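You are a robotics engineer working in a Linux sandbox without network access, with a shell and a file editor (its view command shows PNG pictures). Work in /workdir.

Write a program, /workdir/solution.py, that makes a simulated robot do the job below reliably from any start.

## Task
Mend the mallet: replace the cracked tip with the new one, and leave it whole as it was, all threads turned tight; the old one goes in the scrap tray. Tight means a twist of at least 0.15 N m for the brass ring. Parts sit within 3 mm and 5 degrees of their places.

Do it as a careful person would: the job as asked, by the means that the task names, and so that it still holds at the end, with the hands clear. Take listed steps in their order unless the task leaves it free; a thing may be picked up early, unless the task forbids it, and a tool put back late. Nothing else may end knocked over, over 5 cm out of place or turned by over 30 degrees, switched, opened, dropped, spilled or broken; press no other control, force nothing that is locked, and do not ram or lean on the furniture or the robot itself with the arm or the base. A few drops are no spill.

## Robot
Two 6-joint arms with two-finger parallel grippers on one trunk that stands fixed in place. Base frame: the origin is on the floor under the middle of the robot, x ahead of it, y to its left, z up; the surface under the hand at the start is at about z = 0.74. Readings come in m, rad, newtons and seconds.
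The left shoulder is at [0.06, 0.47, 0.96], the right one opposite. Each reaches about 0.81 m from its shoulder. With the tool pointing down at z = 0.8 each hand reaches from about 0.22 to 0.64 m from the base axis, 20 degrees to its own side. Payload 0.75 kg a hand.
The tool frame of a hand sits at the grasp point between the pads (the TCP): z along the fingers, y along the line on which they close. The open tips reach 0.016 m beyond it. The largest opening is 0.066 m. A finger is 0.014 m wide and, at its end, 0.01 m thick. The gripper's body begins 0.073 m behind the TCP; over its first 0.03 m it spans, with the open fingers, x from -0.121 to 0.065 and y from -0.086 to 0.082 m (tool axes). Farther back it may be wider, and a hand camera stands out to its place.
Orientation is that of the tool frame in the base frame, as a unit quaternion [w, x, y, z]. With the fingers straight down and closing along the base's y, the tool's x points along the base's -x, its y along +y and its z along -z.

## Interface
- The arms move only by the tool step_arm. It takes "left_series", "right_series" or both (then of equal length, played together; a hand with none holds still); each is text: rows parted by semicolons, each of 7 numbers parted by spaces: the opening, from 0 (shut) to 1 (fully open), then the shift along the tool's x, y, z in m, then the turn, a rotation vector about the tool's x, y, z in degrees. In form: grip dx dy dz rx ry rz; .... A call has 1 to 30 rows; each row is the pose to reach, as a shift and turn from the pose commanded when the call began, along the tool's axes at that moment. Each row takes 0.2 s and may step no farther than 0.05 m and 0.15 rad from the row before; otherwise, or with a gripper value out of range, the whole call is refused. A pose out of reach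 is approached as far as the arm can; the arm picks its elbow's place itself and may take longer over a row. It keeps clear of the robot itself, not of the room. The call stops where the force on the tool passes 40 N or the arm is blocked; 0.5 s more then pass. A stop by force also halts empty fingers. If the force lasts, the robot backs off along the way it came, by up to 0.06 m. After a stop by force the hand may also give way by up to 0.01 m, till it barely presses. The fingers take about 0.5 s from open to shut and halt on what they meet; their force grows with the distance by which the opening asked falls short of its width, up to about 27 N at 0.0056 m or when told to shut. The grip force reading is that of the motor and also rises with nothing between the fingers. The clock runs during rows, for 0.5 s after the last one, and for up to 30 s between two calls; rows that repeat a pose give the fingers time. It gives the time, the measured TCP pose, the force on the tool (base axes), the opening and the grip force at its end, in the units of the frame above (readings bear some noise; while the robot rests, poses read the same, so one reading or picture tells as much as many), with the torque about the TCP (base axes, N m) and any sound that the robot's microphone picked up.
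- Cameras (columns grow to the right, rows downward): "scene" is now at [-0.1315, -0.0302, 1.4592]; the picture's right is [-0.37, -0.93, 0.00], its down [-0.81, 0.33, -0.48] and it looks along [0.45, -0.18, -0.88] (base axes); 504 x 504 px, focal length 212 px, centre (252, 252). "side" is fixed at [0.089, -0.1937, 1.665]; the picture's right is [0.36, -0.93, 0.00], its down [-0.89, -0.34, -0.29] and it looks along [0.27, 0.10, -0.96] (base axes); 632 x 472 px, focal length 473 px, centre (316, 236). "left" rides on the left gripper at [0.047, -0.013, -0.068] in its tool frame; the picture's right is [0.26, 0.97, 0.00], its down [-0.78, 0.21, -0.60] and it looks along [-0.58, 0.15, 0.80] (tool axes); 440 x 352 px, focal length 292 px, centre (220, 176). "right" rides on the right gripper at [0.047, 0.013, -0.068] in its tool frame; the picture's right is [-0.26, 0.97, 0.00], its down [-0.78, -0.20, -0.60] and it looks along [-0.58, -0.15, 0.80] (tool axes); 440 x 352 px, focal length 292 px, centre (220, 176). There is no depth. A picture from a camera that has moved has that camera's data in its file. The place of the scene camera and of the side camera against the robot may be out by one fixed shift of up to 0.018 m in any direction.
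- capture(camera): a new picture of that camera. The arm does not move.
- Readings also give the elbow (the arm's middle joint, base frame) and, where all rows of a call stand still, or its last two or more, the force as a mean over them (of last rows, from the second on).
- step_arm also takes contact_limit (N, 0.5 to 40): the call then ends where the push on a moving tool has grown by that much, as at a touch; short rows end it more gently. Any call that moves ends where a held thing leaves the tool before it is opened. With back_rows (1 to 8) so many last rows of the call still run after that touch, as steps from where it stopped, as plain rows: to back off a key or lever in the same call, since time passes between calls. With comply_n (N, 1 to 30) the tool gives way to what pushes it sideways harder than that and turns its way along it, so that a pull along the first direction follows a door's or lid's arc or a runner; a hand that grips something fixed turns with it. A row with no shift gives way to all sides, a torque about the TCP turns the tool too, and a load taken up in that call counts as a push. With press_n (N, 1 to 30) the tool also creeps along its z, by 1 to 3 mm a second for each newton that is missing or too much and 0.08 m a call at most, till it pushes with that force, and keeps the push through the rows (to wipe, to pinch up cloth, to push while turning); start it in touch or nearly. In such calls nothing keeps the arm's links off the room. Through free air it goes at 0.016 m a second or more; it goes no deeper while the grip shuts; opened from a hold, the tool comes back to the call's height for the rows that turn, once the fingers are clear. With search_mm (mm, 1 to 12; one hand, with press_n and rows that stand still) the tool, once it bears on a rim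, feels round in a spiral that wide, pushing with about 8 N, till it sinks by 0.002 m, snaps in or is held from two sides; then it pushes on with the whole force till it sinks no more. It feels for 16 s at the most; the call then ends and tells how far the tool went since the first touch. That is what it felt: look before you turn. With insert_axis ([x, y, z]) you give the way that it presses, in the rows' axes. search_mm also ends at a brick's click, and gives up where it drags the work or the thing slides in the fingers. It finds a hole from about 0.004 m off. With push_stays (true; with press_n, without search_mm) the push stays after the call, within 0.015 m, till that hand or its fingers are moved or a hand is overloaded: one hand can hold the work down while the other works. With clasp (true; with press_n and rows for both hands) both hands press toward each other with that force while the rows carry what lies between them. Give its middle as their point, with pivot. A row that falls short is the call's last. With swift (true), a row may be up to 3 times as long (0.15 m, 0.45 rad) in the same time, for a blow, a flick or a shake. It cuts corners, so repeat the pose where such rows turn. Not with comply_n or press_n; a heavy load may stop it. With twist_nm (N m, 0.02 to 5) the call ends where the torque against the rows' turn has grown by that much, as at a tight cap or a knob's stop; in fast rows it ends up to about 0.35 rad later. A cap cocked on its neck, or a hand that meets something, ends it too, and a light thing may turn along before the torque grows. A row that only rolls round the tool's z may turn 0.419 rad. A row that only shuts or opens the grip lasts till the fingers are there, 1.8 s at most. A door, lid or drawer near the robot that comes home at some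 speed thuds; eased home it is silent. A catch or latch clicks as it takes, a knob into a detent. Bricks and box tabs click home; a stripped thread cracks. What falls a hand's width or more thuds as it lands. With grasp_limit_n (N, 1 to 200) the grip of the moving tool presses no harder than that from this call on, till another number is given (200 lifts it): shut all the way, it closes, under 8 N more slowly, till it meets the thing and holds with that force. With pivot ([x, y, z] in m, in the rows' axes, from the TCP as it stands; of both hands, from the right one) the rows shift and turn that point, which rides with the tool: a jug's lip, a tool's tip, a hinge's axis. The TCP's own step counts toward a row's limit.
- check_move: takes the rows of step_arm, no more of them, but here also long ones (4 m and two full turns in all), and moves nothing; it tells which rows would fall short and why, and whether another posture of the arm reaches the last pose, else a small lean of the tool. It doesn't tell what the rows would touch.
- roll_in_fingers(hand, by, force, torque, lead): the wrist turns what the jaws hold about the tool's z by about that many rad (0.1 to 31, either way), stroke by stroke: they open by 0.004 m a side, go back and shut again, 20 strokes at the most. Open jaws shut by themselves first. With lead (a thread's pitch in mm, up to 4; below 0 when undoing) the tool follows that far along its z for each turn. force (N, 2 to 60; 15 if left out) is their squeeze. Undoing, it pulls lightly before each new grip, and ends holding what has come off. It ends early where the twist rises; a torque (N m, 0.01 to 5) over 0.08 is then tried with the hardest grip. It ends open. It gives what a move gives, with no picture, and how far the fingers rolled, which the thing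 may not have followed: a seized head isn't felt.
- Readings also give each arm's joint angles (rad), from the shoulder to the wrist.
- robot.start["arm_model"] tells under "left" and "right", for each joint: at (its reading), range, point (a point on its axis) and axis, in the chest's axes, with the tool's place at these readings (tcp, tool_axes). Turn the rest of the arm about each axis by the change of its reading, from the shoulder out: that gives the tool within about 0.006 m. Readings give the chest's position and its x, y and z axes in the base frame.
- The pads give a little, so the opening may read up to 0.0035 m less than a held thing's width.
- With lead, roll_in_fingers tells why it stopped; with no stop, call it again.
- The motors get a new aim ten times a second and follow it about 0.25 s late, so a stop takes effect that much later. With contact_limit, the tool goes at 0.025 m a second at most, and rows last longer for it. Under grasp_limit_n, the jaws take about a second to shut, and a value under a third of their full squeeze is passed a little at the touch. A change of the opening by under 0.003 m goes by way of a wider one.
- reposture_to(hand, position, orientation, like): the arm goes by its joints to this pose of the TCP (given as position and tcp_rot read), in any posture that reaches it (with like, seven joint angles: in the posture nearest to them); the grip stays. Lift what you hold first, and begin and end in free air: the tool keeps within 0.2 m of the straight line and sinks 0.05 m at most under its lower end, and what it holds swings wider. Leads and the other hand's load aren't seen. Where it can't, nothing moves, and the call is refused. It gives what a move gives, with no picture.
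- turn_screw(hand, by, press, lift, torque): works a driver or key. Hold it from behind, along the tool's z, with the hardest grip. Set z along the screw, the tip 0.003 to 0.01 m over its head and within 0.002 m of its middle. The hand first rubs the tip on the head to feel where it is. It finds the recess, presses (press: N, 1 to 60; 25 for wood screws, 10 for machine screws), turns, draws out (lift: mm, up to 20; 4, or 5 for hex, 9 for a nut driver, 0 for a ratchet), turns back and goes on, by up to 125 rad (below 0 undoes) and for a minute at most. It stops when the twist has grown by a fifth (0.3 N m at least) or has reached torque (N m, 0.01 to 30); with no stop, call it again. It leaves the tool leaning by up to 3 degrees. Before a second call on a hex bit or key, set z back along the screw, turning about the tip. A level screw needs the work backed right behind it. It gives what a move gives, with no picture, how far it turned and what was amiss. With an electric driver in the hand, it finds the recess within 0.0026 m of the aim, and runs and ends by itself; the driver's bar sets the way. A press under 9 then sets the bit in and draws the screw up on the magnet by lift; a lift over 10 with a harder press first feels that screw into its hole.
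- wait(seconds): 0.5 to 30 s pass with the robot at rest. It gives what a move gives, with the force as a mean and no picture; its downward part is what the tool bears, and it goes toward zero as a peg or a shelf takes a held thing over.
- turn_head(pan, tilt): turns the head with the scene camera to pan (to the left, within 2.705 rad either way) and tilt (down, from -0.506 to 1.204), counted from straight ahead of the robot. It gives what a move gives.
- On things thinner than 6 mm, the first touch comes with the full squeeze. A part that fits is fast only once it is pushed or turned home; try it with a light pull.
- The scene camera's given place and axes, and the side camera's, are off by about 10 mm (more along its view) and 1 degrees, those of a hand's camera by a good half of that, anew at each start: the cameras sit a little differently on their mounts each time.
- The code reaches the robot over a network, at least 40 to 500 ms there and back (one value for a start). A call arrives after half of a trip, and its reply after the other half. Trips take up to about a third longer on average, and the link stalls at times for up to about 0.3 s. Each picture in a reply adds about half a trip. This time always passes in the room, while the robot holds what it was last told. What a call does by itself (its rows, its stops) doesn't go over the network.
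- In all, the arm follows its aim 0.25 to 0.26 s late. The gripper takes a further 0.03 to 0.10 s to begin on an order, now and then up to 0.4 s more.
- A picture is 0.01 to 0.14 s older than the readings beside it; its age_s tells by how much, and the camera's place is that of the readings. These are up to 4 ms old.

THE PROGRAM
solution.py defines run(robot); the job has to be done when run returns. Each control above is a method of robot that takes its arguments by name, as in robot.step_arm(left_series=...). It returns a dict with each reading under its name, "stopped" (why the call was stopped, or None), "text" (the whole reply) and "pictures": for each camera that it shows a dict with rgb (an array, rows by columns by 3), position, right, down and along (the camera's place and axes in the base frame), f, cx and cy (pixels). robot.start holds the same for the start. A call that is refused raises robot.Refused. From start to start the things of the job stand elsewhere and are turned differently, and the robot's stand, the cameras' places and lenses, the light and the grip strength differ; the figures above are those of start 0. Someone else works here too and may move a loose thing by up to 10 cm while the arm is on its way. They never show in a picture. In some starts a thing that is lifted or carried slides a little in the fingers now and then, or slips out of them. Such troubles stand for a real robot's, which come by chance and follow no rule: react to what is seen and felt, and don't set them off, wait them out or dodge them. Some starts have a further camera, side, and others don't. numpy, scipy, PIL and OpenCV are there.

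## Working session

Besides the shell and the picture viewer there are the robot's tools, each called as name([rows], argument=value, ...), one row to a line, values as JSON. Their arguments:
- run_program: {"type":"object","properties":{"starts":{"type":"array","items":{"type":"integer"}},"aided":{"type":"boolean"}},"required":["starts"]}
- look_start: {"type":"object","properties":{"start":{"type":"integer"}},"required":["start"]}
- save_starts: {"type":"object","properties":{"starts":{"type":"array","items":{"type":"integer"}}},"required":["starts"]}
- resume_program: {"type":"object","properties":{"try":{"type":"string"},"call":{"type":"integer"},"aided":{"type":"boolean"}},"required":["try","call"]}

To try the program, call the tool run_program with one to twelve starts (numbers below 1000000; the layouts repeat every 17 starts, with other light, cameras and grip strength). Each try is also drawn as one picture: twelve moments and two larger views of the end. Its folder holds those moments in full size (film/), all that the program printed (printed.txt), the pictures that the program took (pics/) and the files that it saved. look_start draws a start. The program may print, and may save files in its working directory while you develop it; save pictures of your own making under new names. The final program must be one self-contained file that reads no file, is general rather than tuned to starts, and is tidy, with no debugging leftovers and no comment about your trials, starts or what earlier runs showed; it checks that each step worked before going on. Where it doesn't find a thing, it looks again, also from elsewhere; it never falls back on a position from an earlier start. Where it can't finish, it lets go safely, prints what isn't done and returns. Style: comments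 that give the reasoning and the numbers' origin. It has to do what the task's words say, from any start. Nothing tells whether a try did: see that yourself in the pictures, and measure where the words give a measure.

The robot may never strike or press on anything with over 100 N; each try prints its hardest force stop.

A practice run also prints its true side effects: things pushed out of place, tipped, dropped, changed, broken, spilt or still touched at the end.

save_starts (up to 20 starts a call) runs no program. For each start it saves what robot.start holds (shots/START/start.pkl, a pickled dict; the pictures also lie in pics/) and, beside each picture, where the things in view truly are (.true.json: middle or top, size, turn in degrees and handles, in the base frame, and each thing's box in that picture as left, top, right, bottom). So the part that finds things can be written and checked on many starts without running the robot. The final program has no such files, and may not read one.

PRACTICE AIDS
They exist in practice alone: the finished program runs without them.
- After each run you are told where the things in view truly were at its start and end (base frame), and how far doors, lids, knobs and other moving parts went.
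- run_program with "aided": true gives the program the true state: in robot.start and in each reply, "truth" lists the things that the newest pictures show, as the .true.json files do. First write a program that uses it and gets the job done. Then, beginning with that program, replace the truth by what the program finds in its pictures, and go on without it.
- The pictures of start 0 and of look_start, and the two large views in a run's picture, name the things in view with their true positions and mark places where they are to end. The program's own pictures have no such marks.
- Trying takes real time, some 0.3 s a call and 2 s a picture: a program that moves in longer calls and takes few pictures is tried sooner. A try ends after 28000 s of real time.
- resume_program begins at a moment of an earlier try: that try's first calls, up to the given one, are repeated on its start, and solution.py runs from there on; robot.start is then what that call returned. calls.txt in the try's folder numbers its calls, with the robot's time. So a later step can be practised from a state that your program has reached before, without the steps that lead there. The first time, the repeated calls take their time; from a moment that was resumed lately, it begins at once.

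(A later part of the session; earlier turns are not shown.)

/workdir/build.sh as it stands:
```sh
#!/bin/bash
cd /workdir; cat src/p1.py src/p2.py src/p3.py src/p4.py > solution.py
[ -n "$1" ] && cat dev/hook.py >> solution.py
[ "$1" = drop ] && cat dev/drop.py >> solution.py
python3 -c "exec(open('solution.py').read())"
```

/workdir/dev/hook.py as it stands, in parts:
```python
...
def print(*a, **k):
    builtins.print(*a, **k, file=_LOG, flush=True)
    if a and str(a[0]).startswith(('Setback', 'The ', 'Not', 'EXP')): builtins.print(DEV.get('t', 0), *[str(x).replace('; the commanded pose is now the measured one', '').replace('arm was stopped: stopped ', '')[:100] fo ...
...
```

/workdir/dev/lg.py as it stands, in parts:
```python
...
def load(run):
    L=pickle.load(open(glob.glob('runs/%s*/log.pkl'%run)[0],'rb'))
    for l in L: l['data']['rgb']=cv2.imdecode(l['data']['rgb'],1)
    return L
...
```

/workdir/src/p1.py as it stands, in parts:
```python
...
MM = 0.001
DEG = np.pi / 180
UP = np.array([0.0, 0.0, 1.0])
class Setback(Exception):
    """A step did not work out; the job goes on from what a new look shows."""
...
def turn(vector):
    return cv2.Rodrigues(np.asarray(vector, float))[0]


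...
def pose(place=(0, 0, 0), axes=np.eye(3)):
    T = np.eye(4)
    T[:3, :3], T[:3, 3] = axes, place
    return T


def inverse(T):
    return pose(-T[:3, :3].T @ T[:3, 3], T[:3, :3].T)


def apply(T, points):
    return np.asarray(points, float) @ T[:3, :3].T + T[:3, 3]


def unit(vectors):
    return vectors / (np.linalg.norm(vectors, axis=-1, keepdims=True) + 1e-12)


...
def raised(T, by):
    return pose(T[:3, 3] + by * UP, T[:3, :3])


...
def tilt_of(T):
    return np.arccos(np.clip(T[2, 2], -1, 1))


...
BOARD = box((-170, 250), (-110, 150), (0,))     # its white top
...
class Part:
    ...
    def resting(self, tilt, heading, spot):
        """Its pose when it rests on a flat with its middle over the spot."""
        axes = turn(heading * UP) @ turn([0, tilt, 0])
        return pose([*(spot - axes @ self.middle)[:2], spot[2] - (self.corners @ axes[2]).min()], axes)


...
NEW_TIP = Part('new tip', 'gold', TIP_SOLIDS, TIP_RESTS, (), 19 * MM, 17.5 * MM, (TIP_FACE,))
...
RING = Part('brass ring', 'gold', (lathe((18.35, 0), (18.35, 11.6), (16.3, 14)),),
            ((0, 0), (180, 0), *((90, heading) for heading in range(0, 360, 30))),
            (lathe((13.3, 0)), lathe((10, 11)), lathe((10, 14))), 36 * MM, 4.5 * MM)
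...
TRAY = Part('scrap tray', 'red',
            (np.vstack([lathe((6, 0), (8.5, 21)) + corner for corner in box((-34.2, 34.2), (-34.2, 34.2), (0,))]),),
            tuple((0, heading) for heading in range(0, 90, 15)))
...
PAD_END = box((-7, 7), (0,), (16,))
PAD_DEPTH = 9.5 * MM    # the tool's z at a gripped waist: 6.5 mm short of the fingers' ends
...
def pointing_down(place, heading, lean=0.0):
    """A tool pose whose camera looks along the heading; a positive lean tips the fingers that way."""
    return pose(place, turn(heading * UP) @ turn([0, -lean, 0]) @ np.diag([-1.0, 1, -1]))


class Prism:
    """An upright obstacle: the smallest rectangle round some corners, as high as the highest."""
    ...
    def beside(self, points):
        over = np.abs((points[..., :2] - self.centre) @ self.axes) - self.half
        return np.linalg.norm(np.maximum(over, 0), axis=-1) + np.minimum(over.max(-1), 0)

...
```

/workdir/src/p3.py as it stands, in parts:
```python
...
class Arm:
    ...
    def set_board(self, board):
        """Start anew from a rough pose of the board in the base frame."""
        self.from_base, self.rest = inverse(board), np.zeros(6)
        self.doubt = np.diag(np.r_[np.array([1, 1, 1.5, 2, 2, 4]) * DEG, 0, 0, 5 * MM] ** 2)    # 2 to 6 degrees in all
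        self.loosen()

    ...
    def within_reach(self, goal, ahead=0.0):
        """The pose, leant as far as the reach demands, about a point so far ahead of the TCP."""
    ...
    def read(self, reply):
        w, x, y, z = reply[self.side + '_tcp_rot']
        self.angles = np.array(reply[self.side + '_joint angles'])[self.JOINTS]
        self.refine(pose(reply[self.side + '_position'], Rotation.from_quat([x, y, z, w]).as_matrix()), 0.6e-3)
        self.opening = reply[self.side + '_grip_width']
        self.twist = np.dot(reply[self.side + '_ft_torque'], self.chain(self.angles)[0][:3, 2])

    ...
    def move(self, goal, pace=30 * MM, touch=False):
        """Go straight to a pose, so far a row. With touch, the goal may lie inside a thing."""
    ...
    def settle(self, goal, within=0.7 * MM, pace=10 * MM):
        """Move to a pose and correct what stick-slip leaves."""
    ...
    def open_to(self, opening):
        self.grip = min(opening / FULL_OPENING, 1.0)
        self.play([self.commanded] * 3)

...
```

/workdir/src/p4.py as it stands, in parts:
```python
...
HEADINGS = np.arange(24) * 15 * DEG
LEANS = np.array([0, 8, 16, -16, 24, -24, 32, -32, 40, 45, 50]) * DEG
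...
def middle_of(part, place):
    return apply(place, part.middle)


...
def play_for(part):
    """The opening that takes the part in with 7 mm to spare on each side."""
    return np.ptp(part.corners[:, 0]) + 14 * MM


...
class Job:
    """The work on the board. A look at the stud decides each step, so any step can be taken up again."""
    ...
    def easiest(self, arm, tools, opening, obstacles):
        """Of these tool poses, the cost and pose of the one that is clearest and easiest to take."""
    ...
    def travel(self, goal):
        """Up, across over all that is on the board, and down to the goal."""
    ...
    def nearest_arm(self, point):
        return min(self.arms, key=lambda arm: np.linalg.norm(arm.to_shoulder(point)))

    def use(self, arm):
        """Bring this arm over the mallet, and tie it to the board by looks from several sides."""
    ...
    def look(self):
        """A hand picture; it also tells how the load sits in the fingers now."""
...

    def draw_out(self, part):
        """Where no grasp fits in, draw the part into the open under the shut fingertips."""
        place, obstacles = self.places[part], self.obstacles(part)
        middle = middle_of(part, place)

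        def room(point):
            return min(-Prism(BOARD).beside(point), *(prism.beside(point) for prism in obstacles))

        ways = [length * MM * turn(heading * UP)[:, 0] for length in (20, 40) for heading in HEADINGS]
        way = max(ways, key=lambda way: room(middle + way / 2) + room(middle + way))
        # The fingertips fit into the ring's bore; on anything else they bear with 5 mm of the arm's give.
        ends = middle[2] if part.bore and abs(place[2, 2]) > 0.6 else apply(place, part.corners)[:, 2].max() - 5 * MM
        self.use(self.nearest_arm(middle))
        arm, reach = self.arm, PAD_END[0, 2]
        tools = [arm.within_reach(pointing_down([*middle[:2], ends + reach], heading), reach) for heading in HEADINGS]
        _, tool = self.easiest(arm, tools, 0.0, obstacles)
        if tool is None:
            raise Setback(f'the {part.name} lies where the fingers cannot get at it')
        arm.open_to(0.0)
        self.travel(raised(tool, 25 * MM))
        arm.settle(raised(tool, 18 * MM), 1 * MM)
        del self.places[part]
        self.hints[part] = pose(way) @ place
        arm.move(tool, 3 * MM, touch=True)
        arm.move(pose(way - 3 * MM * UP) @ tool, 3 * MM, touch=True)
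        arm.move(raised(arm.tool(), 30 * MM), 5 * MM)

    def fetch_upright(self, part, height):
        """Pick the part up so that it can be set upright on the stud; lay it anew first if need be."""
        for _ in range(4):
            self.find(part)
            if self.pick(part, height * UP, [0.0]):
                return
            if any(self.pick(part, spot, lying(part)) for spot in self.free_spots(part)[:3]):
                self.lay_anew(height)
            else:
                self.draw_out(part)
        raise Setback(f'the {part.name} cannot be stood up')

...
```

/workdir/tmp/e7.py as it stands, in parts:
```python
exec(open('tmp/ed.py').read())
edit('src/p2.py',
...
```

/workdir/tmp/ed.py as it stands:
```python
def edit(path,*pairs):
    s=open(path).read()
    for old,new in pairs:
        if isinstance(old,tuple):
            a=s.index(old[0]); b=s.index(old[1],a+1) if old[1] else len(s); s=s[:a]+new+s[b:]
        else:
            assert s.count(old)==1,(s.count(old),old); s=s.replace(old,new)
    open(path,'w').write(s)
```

```bash
cd /workdir; cat src/p2.py; cat dev/hook.py; cat v.sh
```

```text
# -------------------------------------------------------------------------------------- vision

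class Picture:
    """A camera picture, balanced on its white, with the colour measures that tell things apart."""

    def __init__(self, data):
        rgb = data['rgb'].astype(np.float32)
        self.size = np.array(rgb.shape[1::-1])
        self.f = data['f']
        self.centre = np.array([data['cx'], data['cy']]) - 0.5
        u, _, vt = np.linalg.svd(np.c_[data['right'], data['down'], data['along']])
        self.told = pose(data['position'], u @ vt)      # the camera's pose by the readings
        self.camera = None                              # its pose on the board, once known

        # The brightest pale area is the board: it gives the colour cast and the exposure.
        soft = cv2.GaussianBlur(rgb, (0, 0), 1.5)
        red, blue = soft[..., 0], soft[..., 2]
        pale = (blue > 0.6 * np.percentile(blue, 99)) & (blue > 0.78 * red) & (soft.max(2) < 250)
        if pale.sum() < 200:
            pale = blue >= np.percentile(blue, 97)
        white = np.maximum(np.median(soft[pale], 0), 1)
        rgb /= white
        r, g, b = cv2.split(rgb)
        self.light = (r + g + b) / 3
        self.dark = (soft / white).max(2) < 0.36
        # Each measure is high on its own colour and falls toward all that lies around it. Blue
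        # is about 0.65 of green in wood and 0.25 in brass; green is 0.35 of red in the tray.
        self.measure = {'wood': r - b, 'gold': g - 1.6 * b, 'red': r - 1.6 * g,
                        'grey': -np.minimum(r + np.abs(r - b), 0.9), 'dark': -self.light, 'any': rgb}
        glare = (3 * g - 2 * r - 1.25 * b > 0.1) & (r - b > 0.3)        # on brass it is lemon
        self.mask = {'gold': (g - 2 * b > 0.02) & (g > 0.55 * r) | glare, 'red': r - 1.8 * g > 0.04,
                     'grey': r + 2 * np.abs(r - b) < 0.62, 'drab': (b > 0.7 * r) & (r < 0.8)}
        # Colours that a part may also show, though other things do too: brass mirrors the wood.
        self.loose_mask = {'gold': (r - b > 0.25 * r + 0.03) & (g > 0.5 * r), 'red': r - 1.4 * g > 0.02,
                           'grey': r + 2 * np.abs(r - b) < 0.8}
        self.hidden = np.zeros(rgb.shape[:2], bool)     # what the fingers cover

    def project(self, points):
        """Pixels of points given in the camera's frame."""
        return self.centre + self.f * points[..., :2] / np.maximum(points[..., 2:], 1e-3)

    def pixels(self, points):
        """Pixels of points given in the board's frame."""
        return self.project(apply(inverse(self.camera), points))

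    def on_level(self, pixel, height):
        """The point of the board's frame at this height that the pixel shows."""
        ray = self.camera[:3, :3] @ np.r_[(pixel - self.centre) / self.f, 1]
        return self.camera[:3, 3] + ray * (height - self.camera[2, 3]) / min(ray[2], -0.05)

    def inside(self, pixels, margin=3):
        return ((pixels >= margin) & (pixels <= self.size - 1 - margin)).all(-1)

    def at(self, image, pixels):
        index = np.clip(np.rint(pixels), 0, self.size - 1).astype(int)
        return image[index[..., 1], index[..., 0]]

    def cover(self, points):
        """Mask of the convex solid with these corners in the camera's frame."""
        image = np.zeros(self.hidden.shape, np.uint8)
        if points[:, 2].min() > 5 * MM:
            hull = cv2.convexHull(np.clip(self.project(points), -2e4, 2e4).astype(np.float32))
            cv2.fillConvexPoly(image, np.rint(hull * 16).astype(np.int32), 1, shift=4)
        return image > 0

    def edges_near(self, colour, pixels, normals, reach):
        """Along each normal, the nearest strong fall of a colour measure, and whether there is one."""
        if not len(pixels):
            return pixels, np.zeros(0, bool)
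        t = np.arange(-reach - 2.5, reach + 2.6, 0.5)
        profile = 0
        for aside in (-1, 0, 1):
            line = (pixels + aside * normals[:, ::-1] * [1, -1])[:, None] + t[:, None] * normals[:, None]
            profile += cv2.remap(self.measure[colour], line.astype(np.float32), None, cv2.INTER_LINEAR,
                                 borderMode=cv2.BORDER_REPLICATE) / 3
        fall, t = profile[:, :-4] - profile[:, 4:], t[2:-2]
        if fall.ndim == 3:
            fall = np.linalg.norm(fall, axis=2)
        peak = np.zeros(fall.shape, bool)
        peak[:, 1:-1] = (fall[:, 1:-1] >= fall[:, :-2]) & (fall[:, 1:-1] > fall[:, 2:])
        # A fall under 0.05 is grain; beyond 0.2, nearness counts for more than strength.
        merit = (peak & (fall > 0.05)) * (np.minimum(fall, 0.2) + 0.2 * fall) * np.exp(-0.5 * (t / reach) ** 2)
        best = np.clip(merit.argmax(1), 1, len(t) - 2)
        a, b, c = (fall[np.arange(len(best)), best + k] for k in (-1, 0, 1))
        offset = t[best] + 0.25 * np.clip((a - c) / np.minimum(a - 2 * b + c, -1e-9), -1, 1)
        return pixels + offset[:, None] * normals, merit.max(1) > 0


def grown(mask, by):
    return cv2.dilate(mask.astype(np.uint8), np.ones((2 * by + 1, 2 * by + 1))) > 0


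class Hull:
    """The outline of a convex solid in a picture, sampled every 4 pixels or closer."""

    def __init__(self, picture, to_camera, corners):
        seen = apply(to_camera, corners)
        flat = picture.project(seen)
        order = cv2.convexHull(flat.astype(np.float32), returnPoints=False)[:, 0]
        self.starts, depth, corners = flat[order], seen[order, 2], corners[order]
        sides = np.roll(self.starts, -1, 0) - self.starts
        self.outward = unit(sides)[:, ::-1] * [1, -1]
        ends = np.r_[0, np.cumsum(np.linalg.norm(sides, axis=1))]
        count = int(np.clip(ends[-1] / 4, 32, 250)) if seen[:, 2].min() > 10 * MM else 0
        along = (np.arange(count) + 0.5) * ends[-1] / max(count, 1)
        i = np.searchsorted(ends, along) - 1
        j = (i + 1) % len(order)
        u = (along - ends[i]) / (ends[i + 1] - ends[i])
        u = (u * depth[i] / (u * depth[i] + (1 - u) * depth[j]))[:, None]       # undo the perspective
        self.points, self.normals = corners[i] * (1 - u) + corners[j] * u, self.outward[i]
        self.pixels = picture.project(apply(to_camera, self.points))

    def distance(self, pixels):
        """How far outside the outline the pixels lie."""
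        return (pixels @ self.outward.T - (self.starts * self.outward).sum(1)).max(1)


def silhouette(picture, to_camera, solids, bore=()):
    """Points on the joint outline of the solids and of the view through the bore, and its normals."""
    found = []
    for pieces, side in ((solids, 1), (bore, -1)):
        hulls = [Hull(picture, to_camera, piece) for piece in pieces]
        for hull in hulls:
            free = np.ones(len(hull.points), bool)
            for other in hulls:
                if other is not hull and len(other.points):
                    free &= side * other.distance(hull.pixels) > 0
            found.append((hull.points[free], side * hull.normals[free]))
    return [np.vstack(column) for column in zip(*found)]


def line_edges(picture, to_camera, lines, count):
    """Points along straight edges, and normals to the left of each as the picture shows it."""
    share = np.linspace(0.03, 0.97, count)[:, None]
    points = np.vstack([a + share * (b - a) for a, b in lines])
    ahead = points + np.repeat([1e-4 * unit(b - a) for a, b in lines], count, 0)
    way = picture.project(apply(to_camera, ahead)) - picture.project(apply(to_camera, points))
    return points, unit(way)[:, ::-1] * [1, -1]


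def fit_outline(outlines, to_camera, prior, reaches, step=np.zeros(6)):
    """Find the step that lays model outlines on the edges in one or more pictures.

    An outline is (picture, colour inside it, edges, hidden). edges(T) gives the model's points and
    their normals when T takes the model to the camera, which to_camera(picture, step) does.
    The search for edges narrows by the given reaches in pixels. Returns the step, its covariance
    and the share of the points in view that lie within a pixel of an edge.
    """
    for reach in reaches:
        matches, in_view = [], 0
        for picture, colour, edges, hidden in outlines:
            if colour == 'any' and reach > 6:       # too many edges of any kind lie that near
                continue
            T = to_camera(picture, step)
            points, normals = edges(T)
            seen = apply(T, points)
            pixels = picture.project(seen)
            clear = (seen[:, 2] > 20 * MM) & picture.inside(pixels) & ~picture.at(hidden, pixels)
            points, normals = points[clear], normals[clear]
            # Colour is more blurred than brightness, so the last round takes any contrast.
            targets, found = picture.edges_near(colour if reach >= 2 else 'any', pixels[clear], normals, reach)
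            matches.append((picture, points[found], normals[found], targets[found]))
            in_view += clear.sum()

        def misfit(x):
            return np.concatenate([((picture.project(apply(to_camera(picture, x), points)) - targets) * normals).sum(1)
                                   for picture, points, normals, targets in matches])

        for _ in range(4):
            r = misfit(step)
            J = np.stack([(misfit(step + 1e-6 * e) - r) / 1e-6 for e in np.eye(6)], 1)
            # Far matches are strays and lose their weight; neighbours err alike, hence the 4.
            weight = 1 / (1 + (3 * r / reach) ** 2) ** 2 / (reach / 3) ** 2 / 4
            covariance = np.linalg.inv(J.T @ (weight[:, None] * J) + np.linalg.inv(prior))
            step = step - covariance @ (J.T @ (weight * r) + np.linalg.solve(prior, step))
    return step, covariance, (np.abs(misfit(step)) < 1).sum() / max(in_view, 30)


def board_edges(picture, to_camera):
    """Where wood meets white: the board's rim, the block, the rest and the handle."""
    rim = line_edges(picture, to_camera, [(BOARD[a], BOARD[b]) for a, b in ((0, 2), (2, 3), (3, 1), (1, 0))], 60)
    wood = silhouette(picture, to_camera, [BLOCK, *REST, *HANDLE])
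    return [np.vstack(column) for column in zip(rim, wood)]


def aimed_anew(picture, camera, hidden):
    """The camera's pose, turned by up to 13 degrees so that the board's outline lies best on the picture."""
    wood = cv2.GaussianBlur(np.clip(picture.measure['wood'], 0, 0.25), (0, 0), 3)
    slides = np.array(list(itertools.product(np.arange(-69, 70, 3.0), repeat=2)))
    trials = []
    for roll in np.arange(-6, 7, 3) * DEG:
        rolled = camera @ pose(axes=turn(roll * UP))
        points, normals = board_edges(picture, inverse(rolled))
        pixels = picture.project(apply(inverse(rolled), points)) + slides[:, None]
        fall = picture.at(wood, pixels - 5 * normals) - picture.at(wood, pixels + 5 * normals)
        scores = (fall * picture.inside(pixels) * ~picture.at(hidden, pixels)).sum(1)
        right, down = slides[scores.argmax()] / picture.f
        trials.append((scores.max(), rolled @ pose(axes=turn([down, -right, 0]))))
    return max(trials, key=lambda trial: trial[0])[1]


def fit_board(picture, holder, mount, prior, rough=False):
    """The step that corrects the pose of what holds the camera, as fit_outline gives it."""
    def to_camera(_, step):
        return inverse(nudged(holder, step) @ mount)

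    def fit_from(step, reaches):
        head = picture.cover(apply(to_camera(picture, step), HEAD * [1.15, 1.15, 1]))
        return fit_outline([(picture, 'wood', partial(board_edges, picture), hidden | head)], to_camera, prior, reaches, step)

    hidden = grown(picture.hidden | picture.dark | picture.mask['gold'] | picture.mask['red'], 4)
    if not rough:
        return fit_from(np.zeros(6), (8, 4, 2.5))
    # The readings may be off by 6 degrees and 2 cm. A turn of the camera can make up for a shift
    # at one distance only, so several shifts are tried.
    fits = []
    for shift in ((0, 0), (25, 0), (-25, 0), (0, 25), (0, -25)):
        if not fits or max(share for _, _, share in fits) < 0.9:
            camera = aimed_anew(picture, pose(np.r_[shift, 0] * MM) @ holder @ mount, hidden)
            fits.append(fit_from(step_to(camera @ inverse(mount), holder), (16, 12, 8, 6, 4, 2.5)))
    return max(fits, key=lambda fit: fit[2])


def find_board(picture):
    """The board's pose in the base frame from a far picture, or None. Sets the picture's camera."""
    cell, half = 5 * MM, 64     # a map of the table from above, 0.64 m of it under each trial
    picture.camera = picture.told
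    x, y = np.meshgrid(np.arange(-0.2, 1.1, cell), np.arange(-0.9, 0.9, cell))
    pixels = picture.pixels(np.stack([x, y, np.full_like(x, TABLE_Z + BOARD_THICKNESS)], -1))
    whiteness = np.clip(1 - picture.measure['wood'] / 0.12, -1, 1) * ~picture.dark
    table = (picture.at(whiteness, pixels) * picture.inside(pixels)).astype(np.float32)
    grid = np.stack(np.meshgrid(*[np.arange(-half, half + 1) * cell] * 2), -1)
    centre, extent = BOARD.mean(0), np.ptp(BOARD, axis=0)[:2] / 2
    trials = []
    for heading in np.arange(0, 180, 3) * DEG:      # white inside, wood for 3 cm around
        outside = (np.abs(grid @ turn(heading * UP)[:2, :2]) - extent).max(-1)
        pattern = (outside < 0) - 2.0 * ((outside >= 0) & (outside < 30 * MM))
        _, score, _, (i, j) = cv2.minMaxLoc(cv2.matchTemplate(table, pattern.astype(np.float32), cv2.TM_CCORR))
        trials.append((score, heading, x[j + half, i + half], y[j + half, i + half]))
    fits = []
    for (_, heading, *place), flip in itertools.product(sorted(trials)[-3:], (0, np.pi)):
        board = pose([*place, TABLE_Z + BOARD_THICKNESS], turn((heading + flip) * UP)) @ pose(-centre)
        camera = inverse(board) @ picture.told
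        step, _, share = fit_board(picture, np.eye(4), camera, spread((20, 20, 10), (1, 1, 3)))
        fits.append((share, nudged(np.eye(4), step) @ camera))
    share, picture.camera = max(fits, key=lambda fit: fit[0])
    board = picture.told @ inverse(picture.camera)
    level = pose([*board[:2, 3], TABLE_Z + BOARD_THICKNESS], turn(np.arctan2(board[1, 0], board[0, 0]) * UP))
    return level if share > 0.5 else None


def fit_mount(told, views):
    """The hand camera's true pose in the tool frame from (picture, opening) pairs, or None."""
    def finger_edges(picture, opening):
        left, right = both_fingers(FINGER_EDGES, opening)
        return lambda T: line_edges(picture, T, [*left[:, ::-1], *right], 18)

    outlines = [(picture, 'dark', finger_edges(picture, opening), np.zeros_like(picture.dark)) for picture, opening in views]
    # The camera is off by some 6 mm across its view and by more along it: search four times as far.
    across, along = np.arange(-24, 25, 1.5), np.arange(-40, 41, 2)
    shifts = box(across, across, along) @ told[:3, :3].T
    scores = -20 * (shifts ** 2).sum(1)     # of equal fits, the one nearest the told place
    for picture, _, edges, _ in outlines:
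        points, normals = edges(inverse(told))
        light = cv2.GaussianBlur(np.clip(picture.light, 0.25, 0.55), (0, 0), 2)
        pixels = picture.project(apply(inverse(told), points[::3] - shifts[:, None]))
        scores += (picture.at(light, pixels + 4 * normals[::3]) - picture.at(light, pixels - 4 * normals[::3])).mean(1)
    step, _, share = fit_outline(outlines, lambda _, step: inverse(nudged(told, step)), spread(8, 0.5),
                                 (7, 4, 2.5, 2), np.r_[shifts[scores.argmax()], 0, 0, 0])
    return nudged(told, step) if share > 0.6 else None


def fit_part(part, pictures, guess, prior, reaches=(12, 6, 3, 1.5), face=False):
    """A part's pose on the board near a guess, and the share of its outline that was found."""
    middle = guess @ pose(part.middle)

    def placed(step):
        return nudged(middle, step) @ pose(-part.middle)

    outlines = []
    for picture in pictures:
        hidden = grown(picture.hidden, 2)
        outlines.append((picture, part.colour, partial(silhouette, picture, solids=part.solids, bore=part.bore), hidden))
        # A tip's outline alone hardly tells a pitch from a shift along the view; its face does.
        if face and part.face and unit(picture.camera[:3, 3] - guess[:3, 3]) @ guess[:3, 2] > 0.4:
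            outlines.append((picture, 'any', partial(silhouette, picture, solids=part.face), hidden))
    step, _, share = fit_outline(outlines, lambda picture, step: inverse(picture.camera) @ placed(step), prior, reaches)
    return placed(step), share


def likeness(part, picture, place, patch=None):
    """Overlap (0 to 1) of the part's silhouette at this pose with a patch of its colour."""
    T = inverse(picture.camera) @ place
    shape = np.any([picture.cover(apply(T, solid)) for solid in part.solids], 0)
    if patch is None:
        patch = picture.mask[part.colour] & grown(shape, 4)
    if part.bore:
        shape &= ~np.all([picture.cover(apply(T, circle)) for circle in part.bore], 0)
    coloured = shape & (patch | picture.loose_mask[part.colour]) & ~picture.hidden
    return coloured.sum() / max(((shape | patch) & ~picture.hidden).sum(), 1)


def sightings(part, picture, floor_at):
    """Poses near the board at which the part may rest, each with a score from 0 to 1, best first."""
    mask = (picture.mask[part.colour] & ~picture.hidden).astype(np.uint8)
    if part.colour == 'grey':       # parts it from the thin shadows that it touches
        mask = cv2.morphologyEx(mask, cv2.MORPH_OPEN, np.ones((5, 5)))
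    count, labels, stats, centres = cv2.connectedComponentsWithStats(cv2.morphologyEx(mask, cv2.MORPH_CLOSE, np.ones((3, 3))))
    size, board, found = np.ptp(part.corners, axis=0).mean(), Prism(BOARD), []
    for blob in range(1, count):
        patch, trials = (labels == blob) & (mask > 0), []
        # The patch's distance follows from the floor that it rests on.
        spots = [np.r_[picture.on_level(centres[blob], level + part.middle[2])[:2], level]
                 for level in (0.0, -BOARD_THICKNESS, TRAY_FLOOR, BLOCK[:, 2].max(), TIP_SEATED)]
        for spot in [spot for spot in spots if abs(floor_at(spot) - spot[2]) < MM] or spots[:1]:
            area = (size * picture.f / np.linalg.norm(spot + part.middle - picture.camera[:3, 3])) ** 2
            if board.beside(spot) < 0.12 and 0.2 < stats[blob, cv2.CC_STAT_AREA] / area < 2.5:
                for tilt, heading in part.rests:
                    place = part.resting(tilt * DEG, heading * DEG, spot)
                    trials.append((likeness(part, picture, place, patch) + 0.05 * (tilt == 0), place))
        fits = []
        for score, place in sorted(trials, key=lambda trial: -trial[0])[:3]:
            if score > 0.35:
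                place, share = fit_part(part, [picture], place, spread((10, 10, 1), (1, 1, 20)))
                fits.append((likeness(part, picture, place, patch) * np.sqrt(share), place))
        found += sorted(fits, key=lambda fit: -fit[0] - 0.05 * (tilt_of(fit[1]) < 10 * DEG))[:1]
    return sorted(found, key=lambda fit: -fit[0])


def best_fit(part, pictures, guesses, prior):
    """The score (0 to 1) and pose of the fit that explains all the pictures best."""
    fits = [fit_part(part, pictures, guess, prior) for guess in guesses]
    scores = [np.sqrt(share) * min(likeness(part, picture, place) for picture in pictures) for place, share in fits]
    return max(scores), fits[np.argmax(scores)][0]


def crossing(pictures, points):
    """The point nearest to the lines from each camera through its point."""
    origins = np.array([picture.camera[:3, 3] for picture in pictures])
    across = np.array([np.eye(3) - np.outer(ray, ray) for ray in unit(points - origins)])
    return np.linalg.lstsq(np.vstack(across), np.concatenate([A @ origin for A, origin in zip(across, origins)]), rcond=None)[0]


def fit_tumbled(part, pictures, middle, most_tilt=np.pi):
    """best_fit for a part that has fallen and may lean on something at any angle."""
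    tilts = np.arange(10 * DEG, most_tilt, 20 * DEG)
    places = [pose(middle, turn(heading * UP) @ turn([0, tilt, 0])) @ pose(-part.middle)
              for tilt in tilts for heading in np.arange(12) * 30 * DEG]
    places.sort(key=lambda place: -sum(likeness(part, picture, place) for picture in pictures))
    # Only the fit tells a part's top from its bottom, so each guess is also tried end over end.
    flips = [place @ pose(2 * part.middle, np.diag([1.0, -1, -1])) for place in places[:5]]
    return best_fit(part, pictures, places[:5] + [flip for flip in flips if tilt_of(flip) < most_tilt], spread(4, 15))


def top_of_stud(pictures):
    """What sits squarely on top of the mallet's stud and its pose, or None twice."""
    fits = [(0.5, None, None)]
    for part, height, highest in ((RING_ON, RING_TIGHT + 2 * MM, RING_FREE + 4 * MM), (RECESS, STUD_TOP, STUD_TOP + MM),
                                  (OLD_TIP, TIP_SEATED, TIP_SEATED + 2 * MM), (NEW_TIP, TIP_SEATED, TIP_SEATED + 2 * MM)):
        place, share = fit_part(part, pictures, pose(height * UP), spread((1.5, 1.5, 0.3 if part is RECESS else 3), 1.5))
        # The recess has no colour of its own, and a grey tip covers a third of the ring.
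        alike = 0.8 if part is RECESS else max(likeness(part, picture, place) for picture in pictures)
        fits.append((share * min(alike / (0.65 if part is RING_ON else 1), 1), *((part, place) if place[2, 3] < highest else (None, None))))
    return max(fits, key=lambda fit: fit[0])[1:]


def shows_new_tip(pictures):
    """Whether a picture has gold where a seated tip has its face."""
    faces = [picture.cover(apply(inverse(picture.camera), TIP_FACE + TIP_SEATED * UP)) for picture in pictures]
    return any(picture.mask['gold'][face].sum() > 0.6 * face.sum() for picture, face in zip(pictures, faces))


# ==== dev hook
import pickle, time, traceback
np.set_printoptions(precision=1, suppress=True, linewidth=200, floatmode='fixed')
import builtins
_LOG = open('log.txt', 'w')
def print(*a, **k):
    builtins.print(*a, **k, file=_LOG, flush=True)
    if a and str(a[0]).startswith(('Setback', 'The ', 'Not', 'EXP')): builtins.print(DEV.get('t', 0), *[str(x).replace('; the commanded pose is now the measured one', '').replace('arm was stopped: stopped ', '')[:100] for x in a], **k)
DEV = dict(log=[], truth={}, job=None, depth=0, last=None)
def _f(v):
    if isinstance(v, Part): return v.name
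    if isinstance(v, Arm): return v.side
    if isinstance(v, np.ndarray) and v.shape == (4, 4):
        return '<%.1f %.1f %.1f t%.0f>' % (*v[:3, 3] * 1e3, min(tilt_of(v), 9) / DEG)
    if isinstance(v, np.ndarray) and v.shape == (3,): return '(%.0f %.0f %.0f)' % tuple(v * 1e3)
    if isinstance(v, (float, np.floating)): return '%.4f' % v
    if isinstance(v, Picture): return 'pic'
    if isinstance(v, (list, tuple, np.ndarray)): return '[' + ','.join(_f(x) for x in v) + ']'
    return str(v)
def _truth():
    t = DEV['truth']
    if 'mallet work board' not in t: return ''
    b = t['mallet work board']; R = turn(b['yaw'] * DEG * UP)
    o = np.r_[b['centre'][:2], .748] - R @ [.04, .02, 0]
    return ' | '.join('%s %s t%s' % (n[:5], ((np.array(t[n]['centre']) - o) @ R * 1e3).round().astype(int), t[n]['tilt']) for n in ('brass ring', 'cracked tip', 'tip', 'scrap tray', 'mallet') if n in t) + ' | board %s %s' % (b['centre'][:2], b['yaw'])
def _trace(cls, name, truth=False):
    f = getattr(cls, name)
    def g(self, *a, **k):
        DEV['depth'] += 1;
        try: r = f(self, *a, **k)
        except Exception as e:
            r = 'EXC %r' % e; raise
        finally:
            DEV['depth'] -= 1
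            print('%4d' % DEV.get('t', 0), ' ' * DEV['depth'] + name, *map(_f, a), '->', _f(r), ('   ## ' + _truth()) if truth and DEV['truth'] else '')
        return r
    g.__name__ = name
    setattr(cls, name, g)
for _n in 'survey find confirm clear_stud tray_holds_tip plan ring_is_free lower put_down recover'.split(): _trace(Job, _n)
for _n in 'pick draw_out lay_anew let_go grip_ring tighten take_ring_off scrap_old_tip seat_new_tip set_ring_on screw_ring_on finish'.split(): _trace(Job, _n, True)
_read = Arm.read
def read(self, r):
    _read(self, r); DEV['t'] = r['time_s']; DEV['last'] = r
    for t in r.get('truth', []):
        if 'centre' in t: DEV['truth'][t['name']] = t
    if r['stopped']: print('     STOP', r['stopped'])
    for _l in r['text'].split('\n'):
        if 'reach' in _l or 'longer' in _l: print('     SHORT', _l[:260])
    F = np.linalg.norm(r[self.side + '_force'])
    if F > 22: print('     FORCE', r[self.side + '_force'], _f(self.tool()) if hasattr(self, 'rest') else '')
Arm.read = read
_settle = Arm.settle
def settle(self, goal, *a, **k):
    t = DEV['t']
    try: _settle(self, goal, *a, **k)
    finally: print('%4d' % DEV['t'], ' ' * DEV['depth'] + 'settle', _f(goal), (self.tool()[:3, 3] - goal[:3, 3]) * 1e3, '%.0fs' % (DEV['t'] - t), 'bias', self.bias[:3] * 1e3)
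Arm.settle = settle
_move = Arm.move
def move(self, goal, *a, **k):
    try: _move(self, goal, *a, **k)
    finally:
        m = (self.tool() - self.within_reach(goal))[:3, 3]
        if np.linalg.norm(m) > .015: print('%4d' % DEV['t'], '  MISS', self.side, _f(goal), m * 1e3, 'bias', self.bias[:3] * 1e3, 'q', np.array2string(self.angles, precision=2))
Arm.move = move
_roll = Arm.roll
def roll(self, by, *a, **k):
    r = _roll(self, by, *a, **k); print('%4d' % DEV['t'], ' ' * DEV['depth'] + 'roll %.2f -> %.2f twist %.2f z %.1f w %.1f' % (by, self.roll_sign * self.angles[5], self.twist, self.tool()[2, 3] * 1e3, self.opening * 1e3)); return r
Arm.roll = roll
_init = Picture.__init__
def init(self, data): _init(self, data); self.data = data
Picture.__init__ = init
_fb = fit_board
def fit_board(*a, **k):
    r = _fb(*a, **k); DEV['share'] = r[2]; return r
_look = Arm.look
def look(self):
    T = self.tool(); p = _look(self); s = step_to(self.tool(), T); j = DEV['job']
    DEV['log'].append(dict(data={k: v for k, v in p.data.items()}, tool=self.tool(), mount=self.mount, width=self.opening, t=DEV['t'], truth=dict(DEV['truth']), tied=self.tied,
                           load=j.load.name if j.load else None, held=j.held, places={k.name: v for k, v in j.places.items()}, board=j.board))
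    print('%4d' % DEV['t'], ' ' * DEV['depth'] + 'look#%d' % (len(DEV['log']) - 1), _f(self.tool()), '%.2f' % DEV['share'], s[:3] * 1e3, s[3:] / DEG, 'UNTIED' * (not self.tied))
    return p
Arm.look = look
_jl = Job.look
def jlook(self):
    h = self.held; p = _jl(self)
    if self.load: _fits('held', _f(self.held), 'moved', step_to(self.held, h)[[0, 2]] * 1e3, 'NOFIT' * np.allclose(self.held, h))
    return p
Job.look = jlook
_si = Job.sightings
def sight(self, part, picture):
    r = _si(self, part, picture); print('    ', ' ' * DEV['depth'] + ' sight', part.name, *['%.2f%s' % (s, _f(p)) for s, p in r[:3]]); return r
Job.sightings = sight
_fp = fit_part
def fit_part(part, pictures, guess, *a, **k):
    r = _fp(part, pictures, guess, *a, **k)
    import sys
    who = sys._getframe(1).f_code.co_name
    if who == '<listcomp>': who = sys._getframe(2).f_code.co_name
    if who == 'best_fit':
        w = sys._getframe(2)
        while w.f_code.co_name in ('<listcomp>', 'best_fit'): w = w.f_back
        if w.f_code.co_name == 'fit_tumbled': return r
    if who != 'sightings':
        DEV.setdefault('fits', []).append('%s %.2f' % (part.name[:5], r[1]) + ('' if part is RECESS else '/' + '/'.join('%.2f' % likeness(part, p, r[0]) for p in pictures)))
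        if who in ('still_there', 'seat_new_tip', 'grip_ring'): _fits(_f(r[0]))
    return r
def _fits(*a): print('    ', ' ' * DEV['depth'] + ' fits', *DEV.pop('fits', []), *a)
_ft = fit_tumbled
def fit_tumbled(part, *a):
    r = _ft(part, *a); _fits('tumbled', part.name, _f(a[1]), _f(r)); return r
_ts = top_of_stud
def top_of_stud(p):
    r = _ts(p); _fits('=>', _f(r), '   ## ' + _truth()); return r
_cf = Job.confirm
def confirm(self, *a):
    r = _cf(self, *a); _fits(); return r
Job.confirm = confirm
_ji = Job.__init__
def jinit(self, robot): DEV['job'] = self; _ji(self, robot)
Job.__init__ = jinit
_run = run
def run(robot):
    t0 = time.process_time()
    try: _run(robot)
    finally:
        for l in DEV['log']: l['data']['rgb'] = cv2.imencode('.png', l['data']['rgb'])[1]
        pickle.dump(DEV['log'], open('log.pkl', 'wb'))
        print('cpu %.0f s, robot %.0f s' % (time.process_time() - t0, DEV['t']), *[(a.side, a.offsets / DEG) for a in DEV['job'].arms])
#!/bin/bash
# v.sh run from to [width]
f=$(ls -d runs/$1*|head -1); [ -f $f/log.txt ] && f=$f/log.txt || f=$f/printed.txt
sed -n "$2,$3p" $f | sed -e 's/ \+/ /g' | cut -c1-${4:-130}
```

```bash
cd /workdir; for s in 314 318 320; do echo == $s; grep -n "DROP\|draw_out\|Setback" runs/031_start$s/log.txt | sed -e 's/ \+/ /g' | cut -c1-260 | head -5; done; cat tmp/t2.py | head -40; cat dev/drop.py
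```

```text
== 314
49:DROP brass ring 0 <38.0 33.6 26.2 t1>
50: 212 take_ring_off -> EXC Setback('the brass ring slipped out of the fingers') ## brass [42 37 15] t30 | crack [ 1 0 65] t0 | tip [ 4 66 12] t0 | scrap [-42 -74 11] t0 | malle [87 0 29] t0 | board [0.48, -0.07] -90.0
51:Setback: the brass ring slipped out of the fingers.
109:DROP new tip 1 <134.6 -35.3 23.5 t0>
110: 355 seat_new_tip -> EXC Setback('the new tip slipped out of the fingers') ## brass [42 37 15] t30 | crack [-41 -68 16] t0 | tip [135 -36 12] t0 | scrap [-42 -74 11] t0 | malle [87 0 29] t0 | board [0.48, -0.07] -90.0
== 318
47:DROP brass ring 3 <-89.1 -27.4 26.2 t0>
48: 187 take_ring_off -> EXC Setback('the brass ring slipped out of the fingers') ## brass [-91 -27 11] t0 | crack [-1 1 65] t0 | tip [-28 -83 12] t0 | scrap [-111 -19 11] t0 | malle [86 1 29] t0 | board [0.38, -0.17] -90.0
49:Setback: the brass ring slipped out of the fingers.
107:DROP new tip 2 <106.2 20.2 23.8 t0>
108: 311 seat_new_tip -> EXC Setback('the new tip slipped out of the fingers') ## brass [-89 -27 11] t0 | crack [-131 1 15] t100 | tip [105 16 12] t0 | scrap [-110 -20 11] t0 | malle [86 0 29] t0 | board [0.38, -0.17] -90.0
== 320
52:DROP brass ring 1 <127.2 43.0 24.8 t1>
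53: 211 take_ring_off -> EXC Setback('the brass ring slipped out of the fingers') ## brass [128 45 7] t0 | crack [ 0 0 65] t0 | tip [ 15 -78 12] t0 | scrap [-87 5 11] t0 | malle [87 0 29] t0 | board [0.428, -0.074] -90.0
54:Setback: the brass ring slipped out of the fingers.
110:DROP new tip 2 <104.6 -22.2 24.4 t0>
111: 346 seat_new_tip -> EXC Setback('the new tip slipped out of the fingers') ## brass [128 45 7] t0 | crack [-90 11 16] t0 | tip [115 -16 13] t45 | scrap [-87 5 11] t0 | malle [87 0 29] t0 | board [0.428, -0.074] -90.0
# offline check of the re-lay search on all layouts
exec(open('dev/lg.py').read().split("if __name__")[0])
import glob,json
class Fake: Refused=RuntimeError
for s in (0,5,9,13):
    r=Fake(); r.start=pickle.load(open(f'shots/{s}/start.pkl','rb'))
    th={t['name']:t for f in glob.glob(f'shots/{s}/pics/*.true.json') for t in json.load(open(f))['things'] if 'centre' in t}
    b=th['mallet work board']; R=turn(b['yaw']*DEG*UP); board=pose(np.r_[b['centre'][:2],.748]-R@[.04,.02,0],R)
    j=Job(r); j.board=board
    for a in j.arms: a.set_board(board)
    j.arm=j.nearest_arm(np.zeros(3))
    t=th['scrap tray']; j.places[TRAY]=inverse(board)@pose([*t['centre'][:2],.748],turn(t['yaw']*DEG*UP))
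    j.places[RING]=pose(j.free_spots(RING)[0])
    out=[]
    for part,tilt,lean in ((NEW_TIP,180,-24),(RING,180,-32)):
        place=part.resting(abs(tilt)*DEG,0 if tilt>0 else np.pi,np.zeros(3)+[.2,.1,0])
        j.load=part; j.held=inverse(grasp_of(part,place,0,lean*DEG,0))@place
        keep=j.places.pop(part,None)
        res=[]; j.put_down=lambda spot,tilts,tool: res.append((spot*1e3).astype(int)[:2].tolist()+[int(tilt_of(tool@j.held)/DEG)])
        t0=time.time()
        try: j.put_aside(bound_for=TIP_SEATED*UP)
        except Setback as e: res.append('FAIL')
        out.append('%s %.1fs'%(res[0],time.time()-t0))
        if keep is not None: j.places[part]=keep
    print(s,j.arm.side,*out,sep=' | ')

# ==== dev: deliberate drops
_play = Arm.play
def play(self, aims, **o):
    j = DEV['job']
    if 'rng' not in DEV: DEV['rng'] = np.random.default_rng(int(abs(sum(self.robot.start['left_position']) * 1e4)) + SEED); DEV['drops'] = {}; DEV['was'] = None
    rng = DEV['rng']
    if j.load is not DEV['was']:
        DEV['was'] = j.load; DEV['left'] = None
        key = (j.load, j.to_do)
        if j.load and DEV['drops'].get(key, 0) < 1 and rng.random() < 0.85: DEV['left'] = int(rng.integers(4, 32))
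    if j.load and self is j.arm and DEV['left'] is not None and self.grip == 0:
        if DEV['left'] < len(aims):
            k = DEV['left']; DEV['left'] = None; key = (j.load, j.to_do); DEV['drops'][key] = DEV['drops'].get(key, 0) + 1
            if k: _play(self, aims[:k], **o)
            print('DROP', j.load.name, _f(self.tool() @ j.held))
            self.grip = (j.load.width + 5 * MM) / FULL_OPENING; _play(self, (aims[k:] + aims[-1:] * 3)[:3])
            self.grip = 0.0; _play(self, [self.commanded] * 2)
            self.commanded, self.bias = self.commanded, self.bias
            return 'dropped ' + j.load.name
        DEV['left'] -= len(aims)
    return _play(self, aims, **o)
Arm.play = play
SEED = 0
```

```bash
cd /workdir; rm -rf tmp/src_031; cp -r src tmp/src_031; cat > tmp/e40.py <<'EOF'
exec(open('tmp/ed.py').read())
s=open('src/p4.py').read()
a=s.index('    def draw_out(self, part):'); b=s.index('    def fetch_upright(')
s=s[:a]+'''    def ways_to_draw(self, part):
        """Ways to shift a part that no proper grasp fits, best first: (arm, opening, tool pose, shift)."""
        place, obstacles = self.places[part], self.obstacles(part)
        middle, heights = middle_of(part, place), apply(place, part.corners)[:, 2]

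        def room(point):
            return min(-Prism(BOARD).beside(point), *(prism.beside(point) for prism in obstacles))

        shifts = [length * MM * turn(heading * UP)[:, 0] for length in (20, 40) for heading in HEADINGS]
        shift = max(shifts, key=lambda shift: room(middle + shift / 2) + room(middle + shift))
        # Nip it by its free side, or else bear on its top with the shut fingertips. Either works
        # while the pads, 7 mm to each side of their middle, still cover the part's middle.
        for opening, aside in itertools.product((play_for(part), 0.0), (3 * MM, 7 * MM)):
            spot, lowest = middle + aside * unit(shift), heights.min() + 2 * MM if opening else heights.max()
            for arm in sorted(self.arms, key=lambda arm: arm is not self.arm):
                tools = [arm.within_reach(pointing_down(spot, heading, lean) @ pose(-PAD_DEPTH * UP), PAD_DEPTH)
                         for heading, lean in itertools.product(HEADINGS, LEANS if opening else [0])]
                tools = [raised(tool, max(lowest - apply(tool, PAD_END)[:, 2].min(), 0)) for tool in tools]
                _, tool = self.easiest(arm, tools, opening, obstacles)
                if tool is not None:
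                    yield arm, opening, tool, shift

    def draw_out(self, part):
        """Draw a part out of a corner into the open."""
        arm, opening, tool, shift = next(self.ways_to_draw(part), [None] * 4)
        if arm is None:
            raise Setback(f'the {part.name} lies where the fingers cannot get at it')
        self.use(arm)
        arm.open_to(opening)
        self.travel(raised(tool, 30 * MM))
        self.look()
        arm.settle(raised(tool, 20 * MM), 1 * MM)
        self.hints[part] = pose(shift) @ self.places.pop(part)
        tool = raised(tool, 0 if opening else -6 * MM)      # 6 mm of the arm's give is a push of 4 N
        arm.move(tool, 3 * MM, touch=True)
        arm.open_to(0.0)
        arm.move(pose(shift) @ tool, 3 * MM, touch=True)
        arm.open_to(opening)
        arm.move(raised(arm.tool(), 30 * MM), 5 * MM)

'''+s[b:]
open('src/p4.py','w').write(s)
EOF
python3 tmp/e40.py; ./build.sh dev; cat > tmp/t5.py <<'EOF'
exec(open('dev/lg.py').read().split("if __name__")[0])
import glob,json,sys
class Fake: Refused=RuntimeError
def job(s):
    r=Fake(); r.start=pickle.load(open(f'shots/{s}/start.pkl','rb'))
    th={t['name']:t for f in glob.glob(f'shots/{s}/pics/*.true.json') for t in json.load(open(f))['things'] if 'centre' in t}
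    b=th['mallet work board']; R=turn(b['yaw']*DEG*UP); board=pose(np.r_[b['centre'][:2],.748]-R@[.04,.02,0],R)
    j=Job(r); j.board=board
    for a in j.arms: a.set_board(board)
    j.arm=j.nearest_arm(np.zeros(3))
    t=th['scrap tray']; j.places[TRAY]=inverse(board)@pose([*t['centre'][:2],.748],turn(t['yaw']*DEG*UP))
    return j
def show(j,part,place):
    j.places[part]=place; t0=time.time()
    w=next(j.ways_to_draw(part),None)
    if w is None: r='NONE'
    else: r='%s open %.0f at %s lean %.0f shift %s'%(w[0].side,w[1]*1e3,(w[2][:3,3]*1e3).round(),180-tilt_of(w[2])/DEG,(w[3]*1e3).round())
    del j.places[part]; return r+' %.1fs'%(time.time()-t0)
if __name__=='__main__':
    j=job(314%17); print(show(j,RING,RING.resting(30*DEG,.6,np.array([.042,.037,0]))))
    j=job(318%17); print(show(j,NEW_TIP,NEW_TIP.resting(0,0,np.array([.105,.016,0]))))
    j=job(320%17)
    for h in range(0,360,60): print(h,show(j,NEW_TIP,NEW_TIP.resting(45*DEG,h*DEG,np.array([.115,-.016,0]))))
EOF
head -30 dev/lg.py; python3 tmp/t5.py
```

```text
import pickle,sys,json,time,glob
exec(open('src/p1.py').read()+open('src/p2.py').read()+open('src/p3.py').read()+open('src/p4.py').read())
np.set_printoptions(precision=2, suppress=True, linewidth=200, floatmode='fixed')
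PARTS={p.name:p for p in (NEW_TIP,OLD_TIP,RING,TRAY)}
def load(run):
    L=pickle.load(open(glob.glob('runs/%s*/log.pkl'%run)[0],'rb'))
    for l in L: l['data']['rgb']=cv2.imdecode(l['data']['rgb'],1)
    return L
def pic_of(l):
    pic=Picture(l['data']); pic.camera=l['tool']@l['mount']; pic.data=l['data']
    for F in both_fingers(FINGER,l['width']): pic.hidden|=pic.cover(apply(inverse(l['mount']),F))
    return pic
def overlay(l,label='',extra=(),sc=1,board=True):
    pic=pic_of(l); im=cv2.resize(l['data']['rgb'][...,::-1].copy(),None,fx=sc,fy=sc,interpolation=cv2.INTER_CUBIC); T=inverse(pic.camera)
    items=[(T,board_edges(pic,T)[0],(255,0,0))] if board else []
    for part,P in extra: items.append((T@P,silhouette(pic,T@P,part.solids,part.bore)[0],(255,0,255)))
    for T,pts,c in items:
        s=apply(T,pts)
        for p in pic.project(s[s[:,2]>.01]):
            if abs(p).max()<2000: cv2.circle(im,tuple(int(v) for v in (p+.5)*sc),0 if sc<2 else 1,c,-1)
    return cv2.putText(im,label,(4,14),0,.5,(0,0,255))
def sheet(ims,cols,out='tmp/m.png'):
    ims=list(ims); ims+=[np.zeros_like(ims[0])]*(-len(ims)%cols)
    cv2.imwrite(out,np.vstack([np.hstack(ims[k:k+cols]) for k in range(0,len(ims),cols)]))
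if __name__=='__main__' and len(sys.argv)>2 and sys.argv[0].endswith('lg.py'):
    L=load(sys.argv[1]); ids=[int(a) for a in sys.argv[2:]]
    sheet([overlay(L[i],'#%d'%i,[(PARTS[L[i]['load']],L[i]['tool']@L[i]['held'])] if L[i]['load'] else []) for i in ids],min(len(ids),3 if len(ids)!=4 else 2))
right open 51 at [44.00 38.00 25.00] lean 8 shift [28.00 28.00  0.00] 0.7s
right open 0 at [104.00  19.00  40.00] lean 0 shift [-10.00  39.00   0.00] 1.8s
0 right open 0 at [114.00 -19.00  44.00] lean 0 shift [-10.00 -39.00   0.00] 1.8s
60 right open 0 at [114.00 -19.00  44.00] lean 0 shift [-10.00 -39.00   0.00] 1.7s
120 right open 0 at [114.00 -19.00  44.00] lean 0 shift [-10.00 -39.00   0.00] 1.8s
180 right open 0 at [114.00 -19.00  44.00] lean 0 shift [-10.00 -39.00   0.00] 1.8s
240 right open 0 at [114.00 -19.00  44.00] lean 0 shift [-10.00 -39.00   0.00] 2.0s
300 right open 0 at [114.00 -19.00  44.00] lean 0 shift [-10.00 -39.00   0.00] 1.9s
```

```bash
cd /workdir; python3 - <<'EOF'
import glob,re,numpy as np
B=[];D=[];T=[]
for f in glob.glob('runs/02[2-5]*/log.txt')+glob.glob('runs/031*/log.txt'):
    prev=None
    for l in open(f):
        m=re.search(r'settle <.*> \[(.*?)\] (\d+)s bias \[(.*?)\]',l)
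        if m:
            b=np.array(m[3].split(),float); B.append(np.linalg.norm(b)); T.append(int(m[2]))
            if np.linalg.norm(b)>14: print(f[5:18],l.strip()[:120])
print(len(B),np.percentile(B,[50,90,99,100]),np.percentile(T,[50,90,99,100]))
EOF
```

```text
025_start309/ 577  settle <0.2 -8.6 84.1 t120> [  0.1 -17.7  46.6] 8s bias [ 154.2    3.7 -434.8]
025_start309/ 595   settle <92.2 73.0 22.8 t141> [ 0.6 -2.2 -3.5] 4s bias [ 189.7   17.7 -416.8]
025_start309/ 661   settle <95.0 73.5 17.3 t140> [-1.4 -1.0  1.0] 6s bias [ 191.9   13.8 -423.3]
025_start309/ 667   settle <94.6 67.5 17.6 t140> [1.3 1.0 0.5] 6s bias [ 188.2   15.6 -424.1]
025_start309/ 688  settle <0.4 -8.5 89.3 t121> [ -2.5 -22.6  43.6] 8s bias [ 349.5  -10.3 -824.3]
025_start309/ 709   settle <96.7 74.0 21.7 t138> [-0.9 -0.4 -3.1] 7s bias [ 398.6    4.4 -787.9]
025_start309/ 898  settle <0.1 -8.8 85.9 t120> [-0.6 -0.3 -1.2] 6s bias [ -5.0   7.6 -22.1]
022_start209/ 310   settle <45.4 46.1 26.4 t180> [-1.1  0.8 -0.6] 3s bias [  6.0   2.6 -94.1]
022_start209/ 337  settle <0.8 -1.0 91.0 t179> [ 0.7 -0.5 -3.2] 13s bias [  5.1   3.3 -93.9]
031_start321/ 700   settle <-80.0 62.8 37.1 t165> [2.5 1.9 5.3] 10s bias [ -7.0   7.8 -26.7]
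031_start318/ 243   settle <-108.7 -14.4 38.5 t171> [-2.4  1.8  2.9] 5s bias [ -5.6  -5.1 -13.1]
659 [  2.11187121   3.69485987  94.19315389 895.39199795] [ 4.  8. 13. 14.]
```

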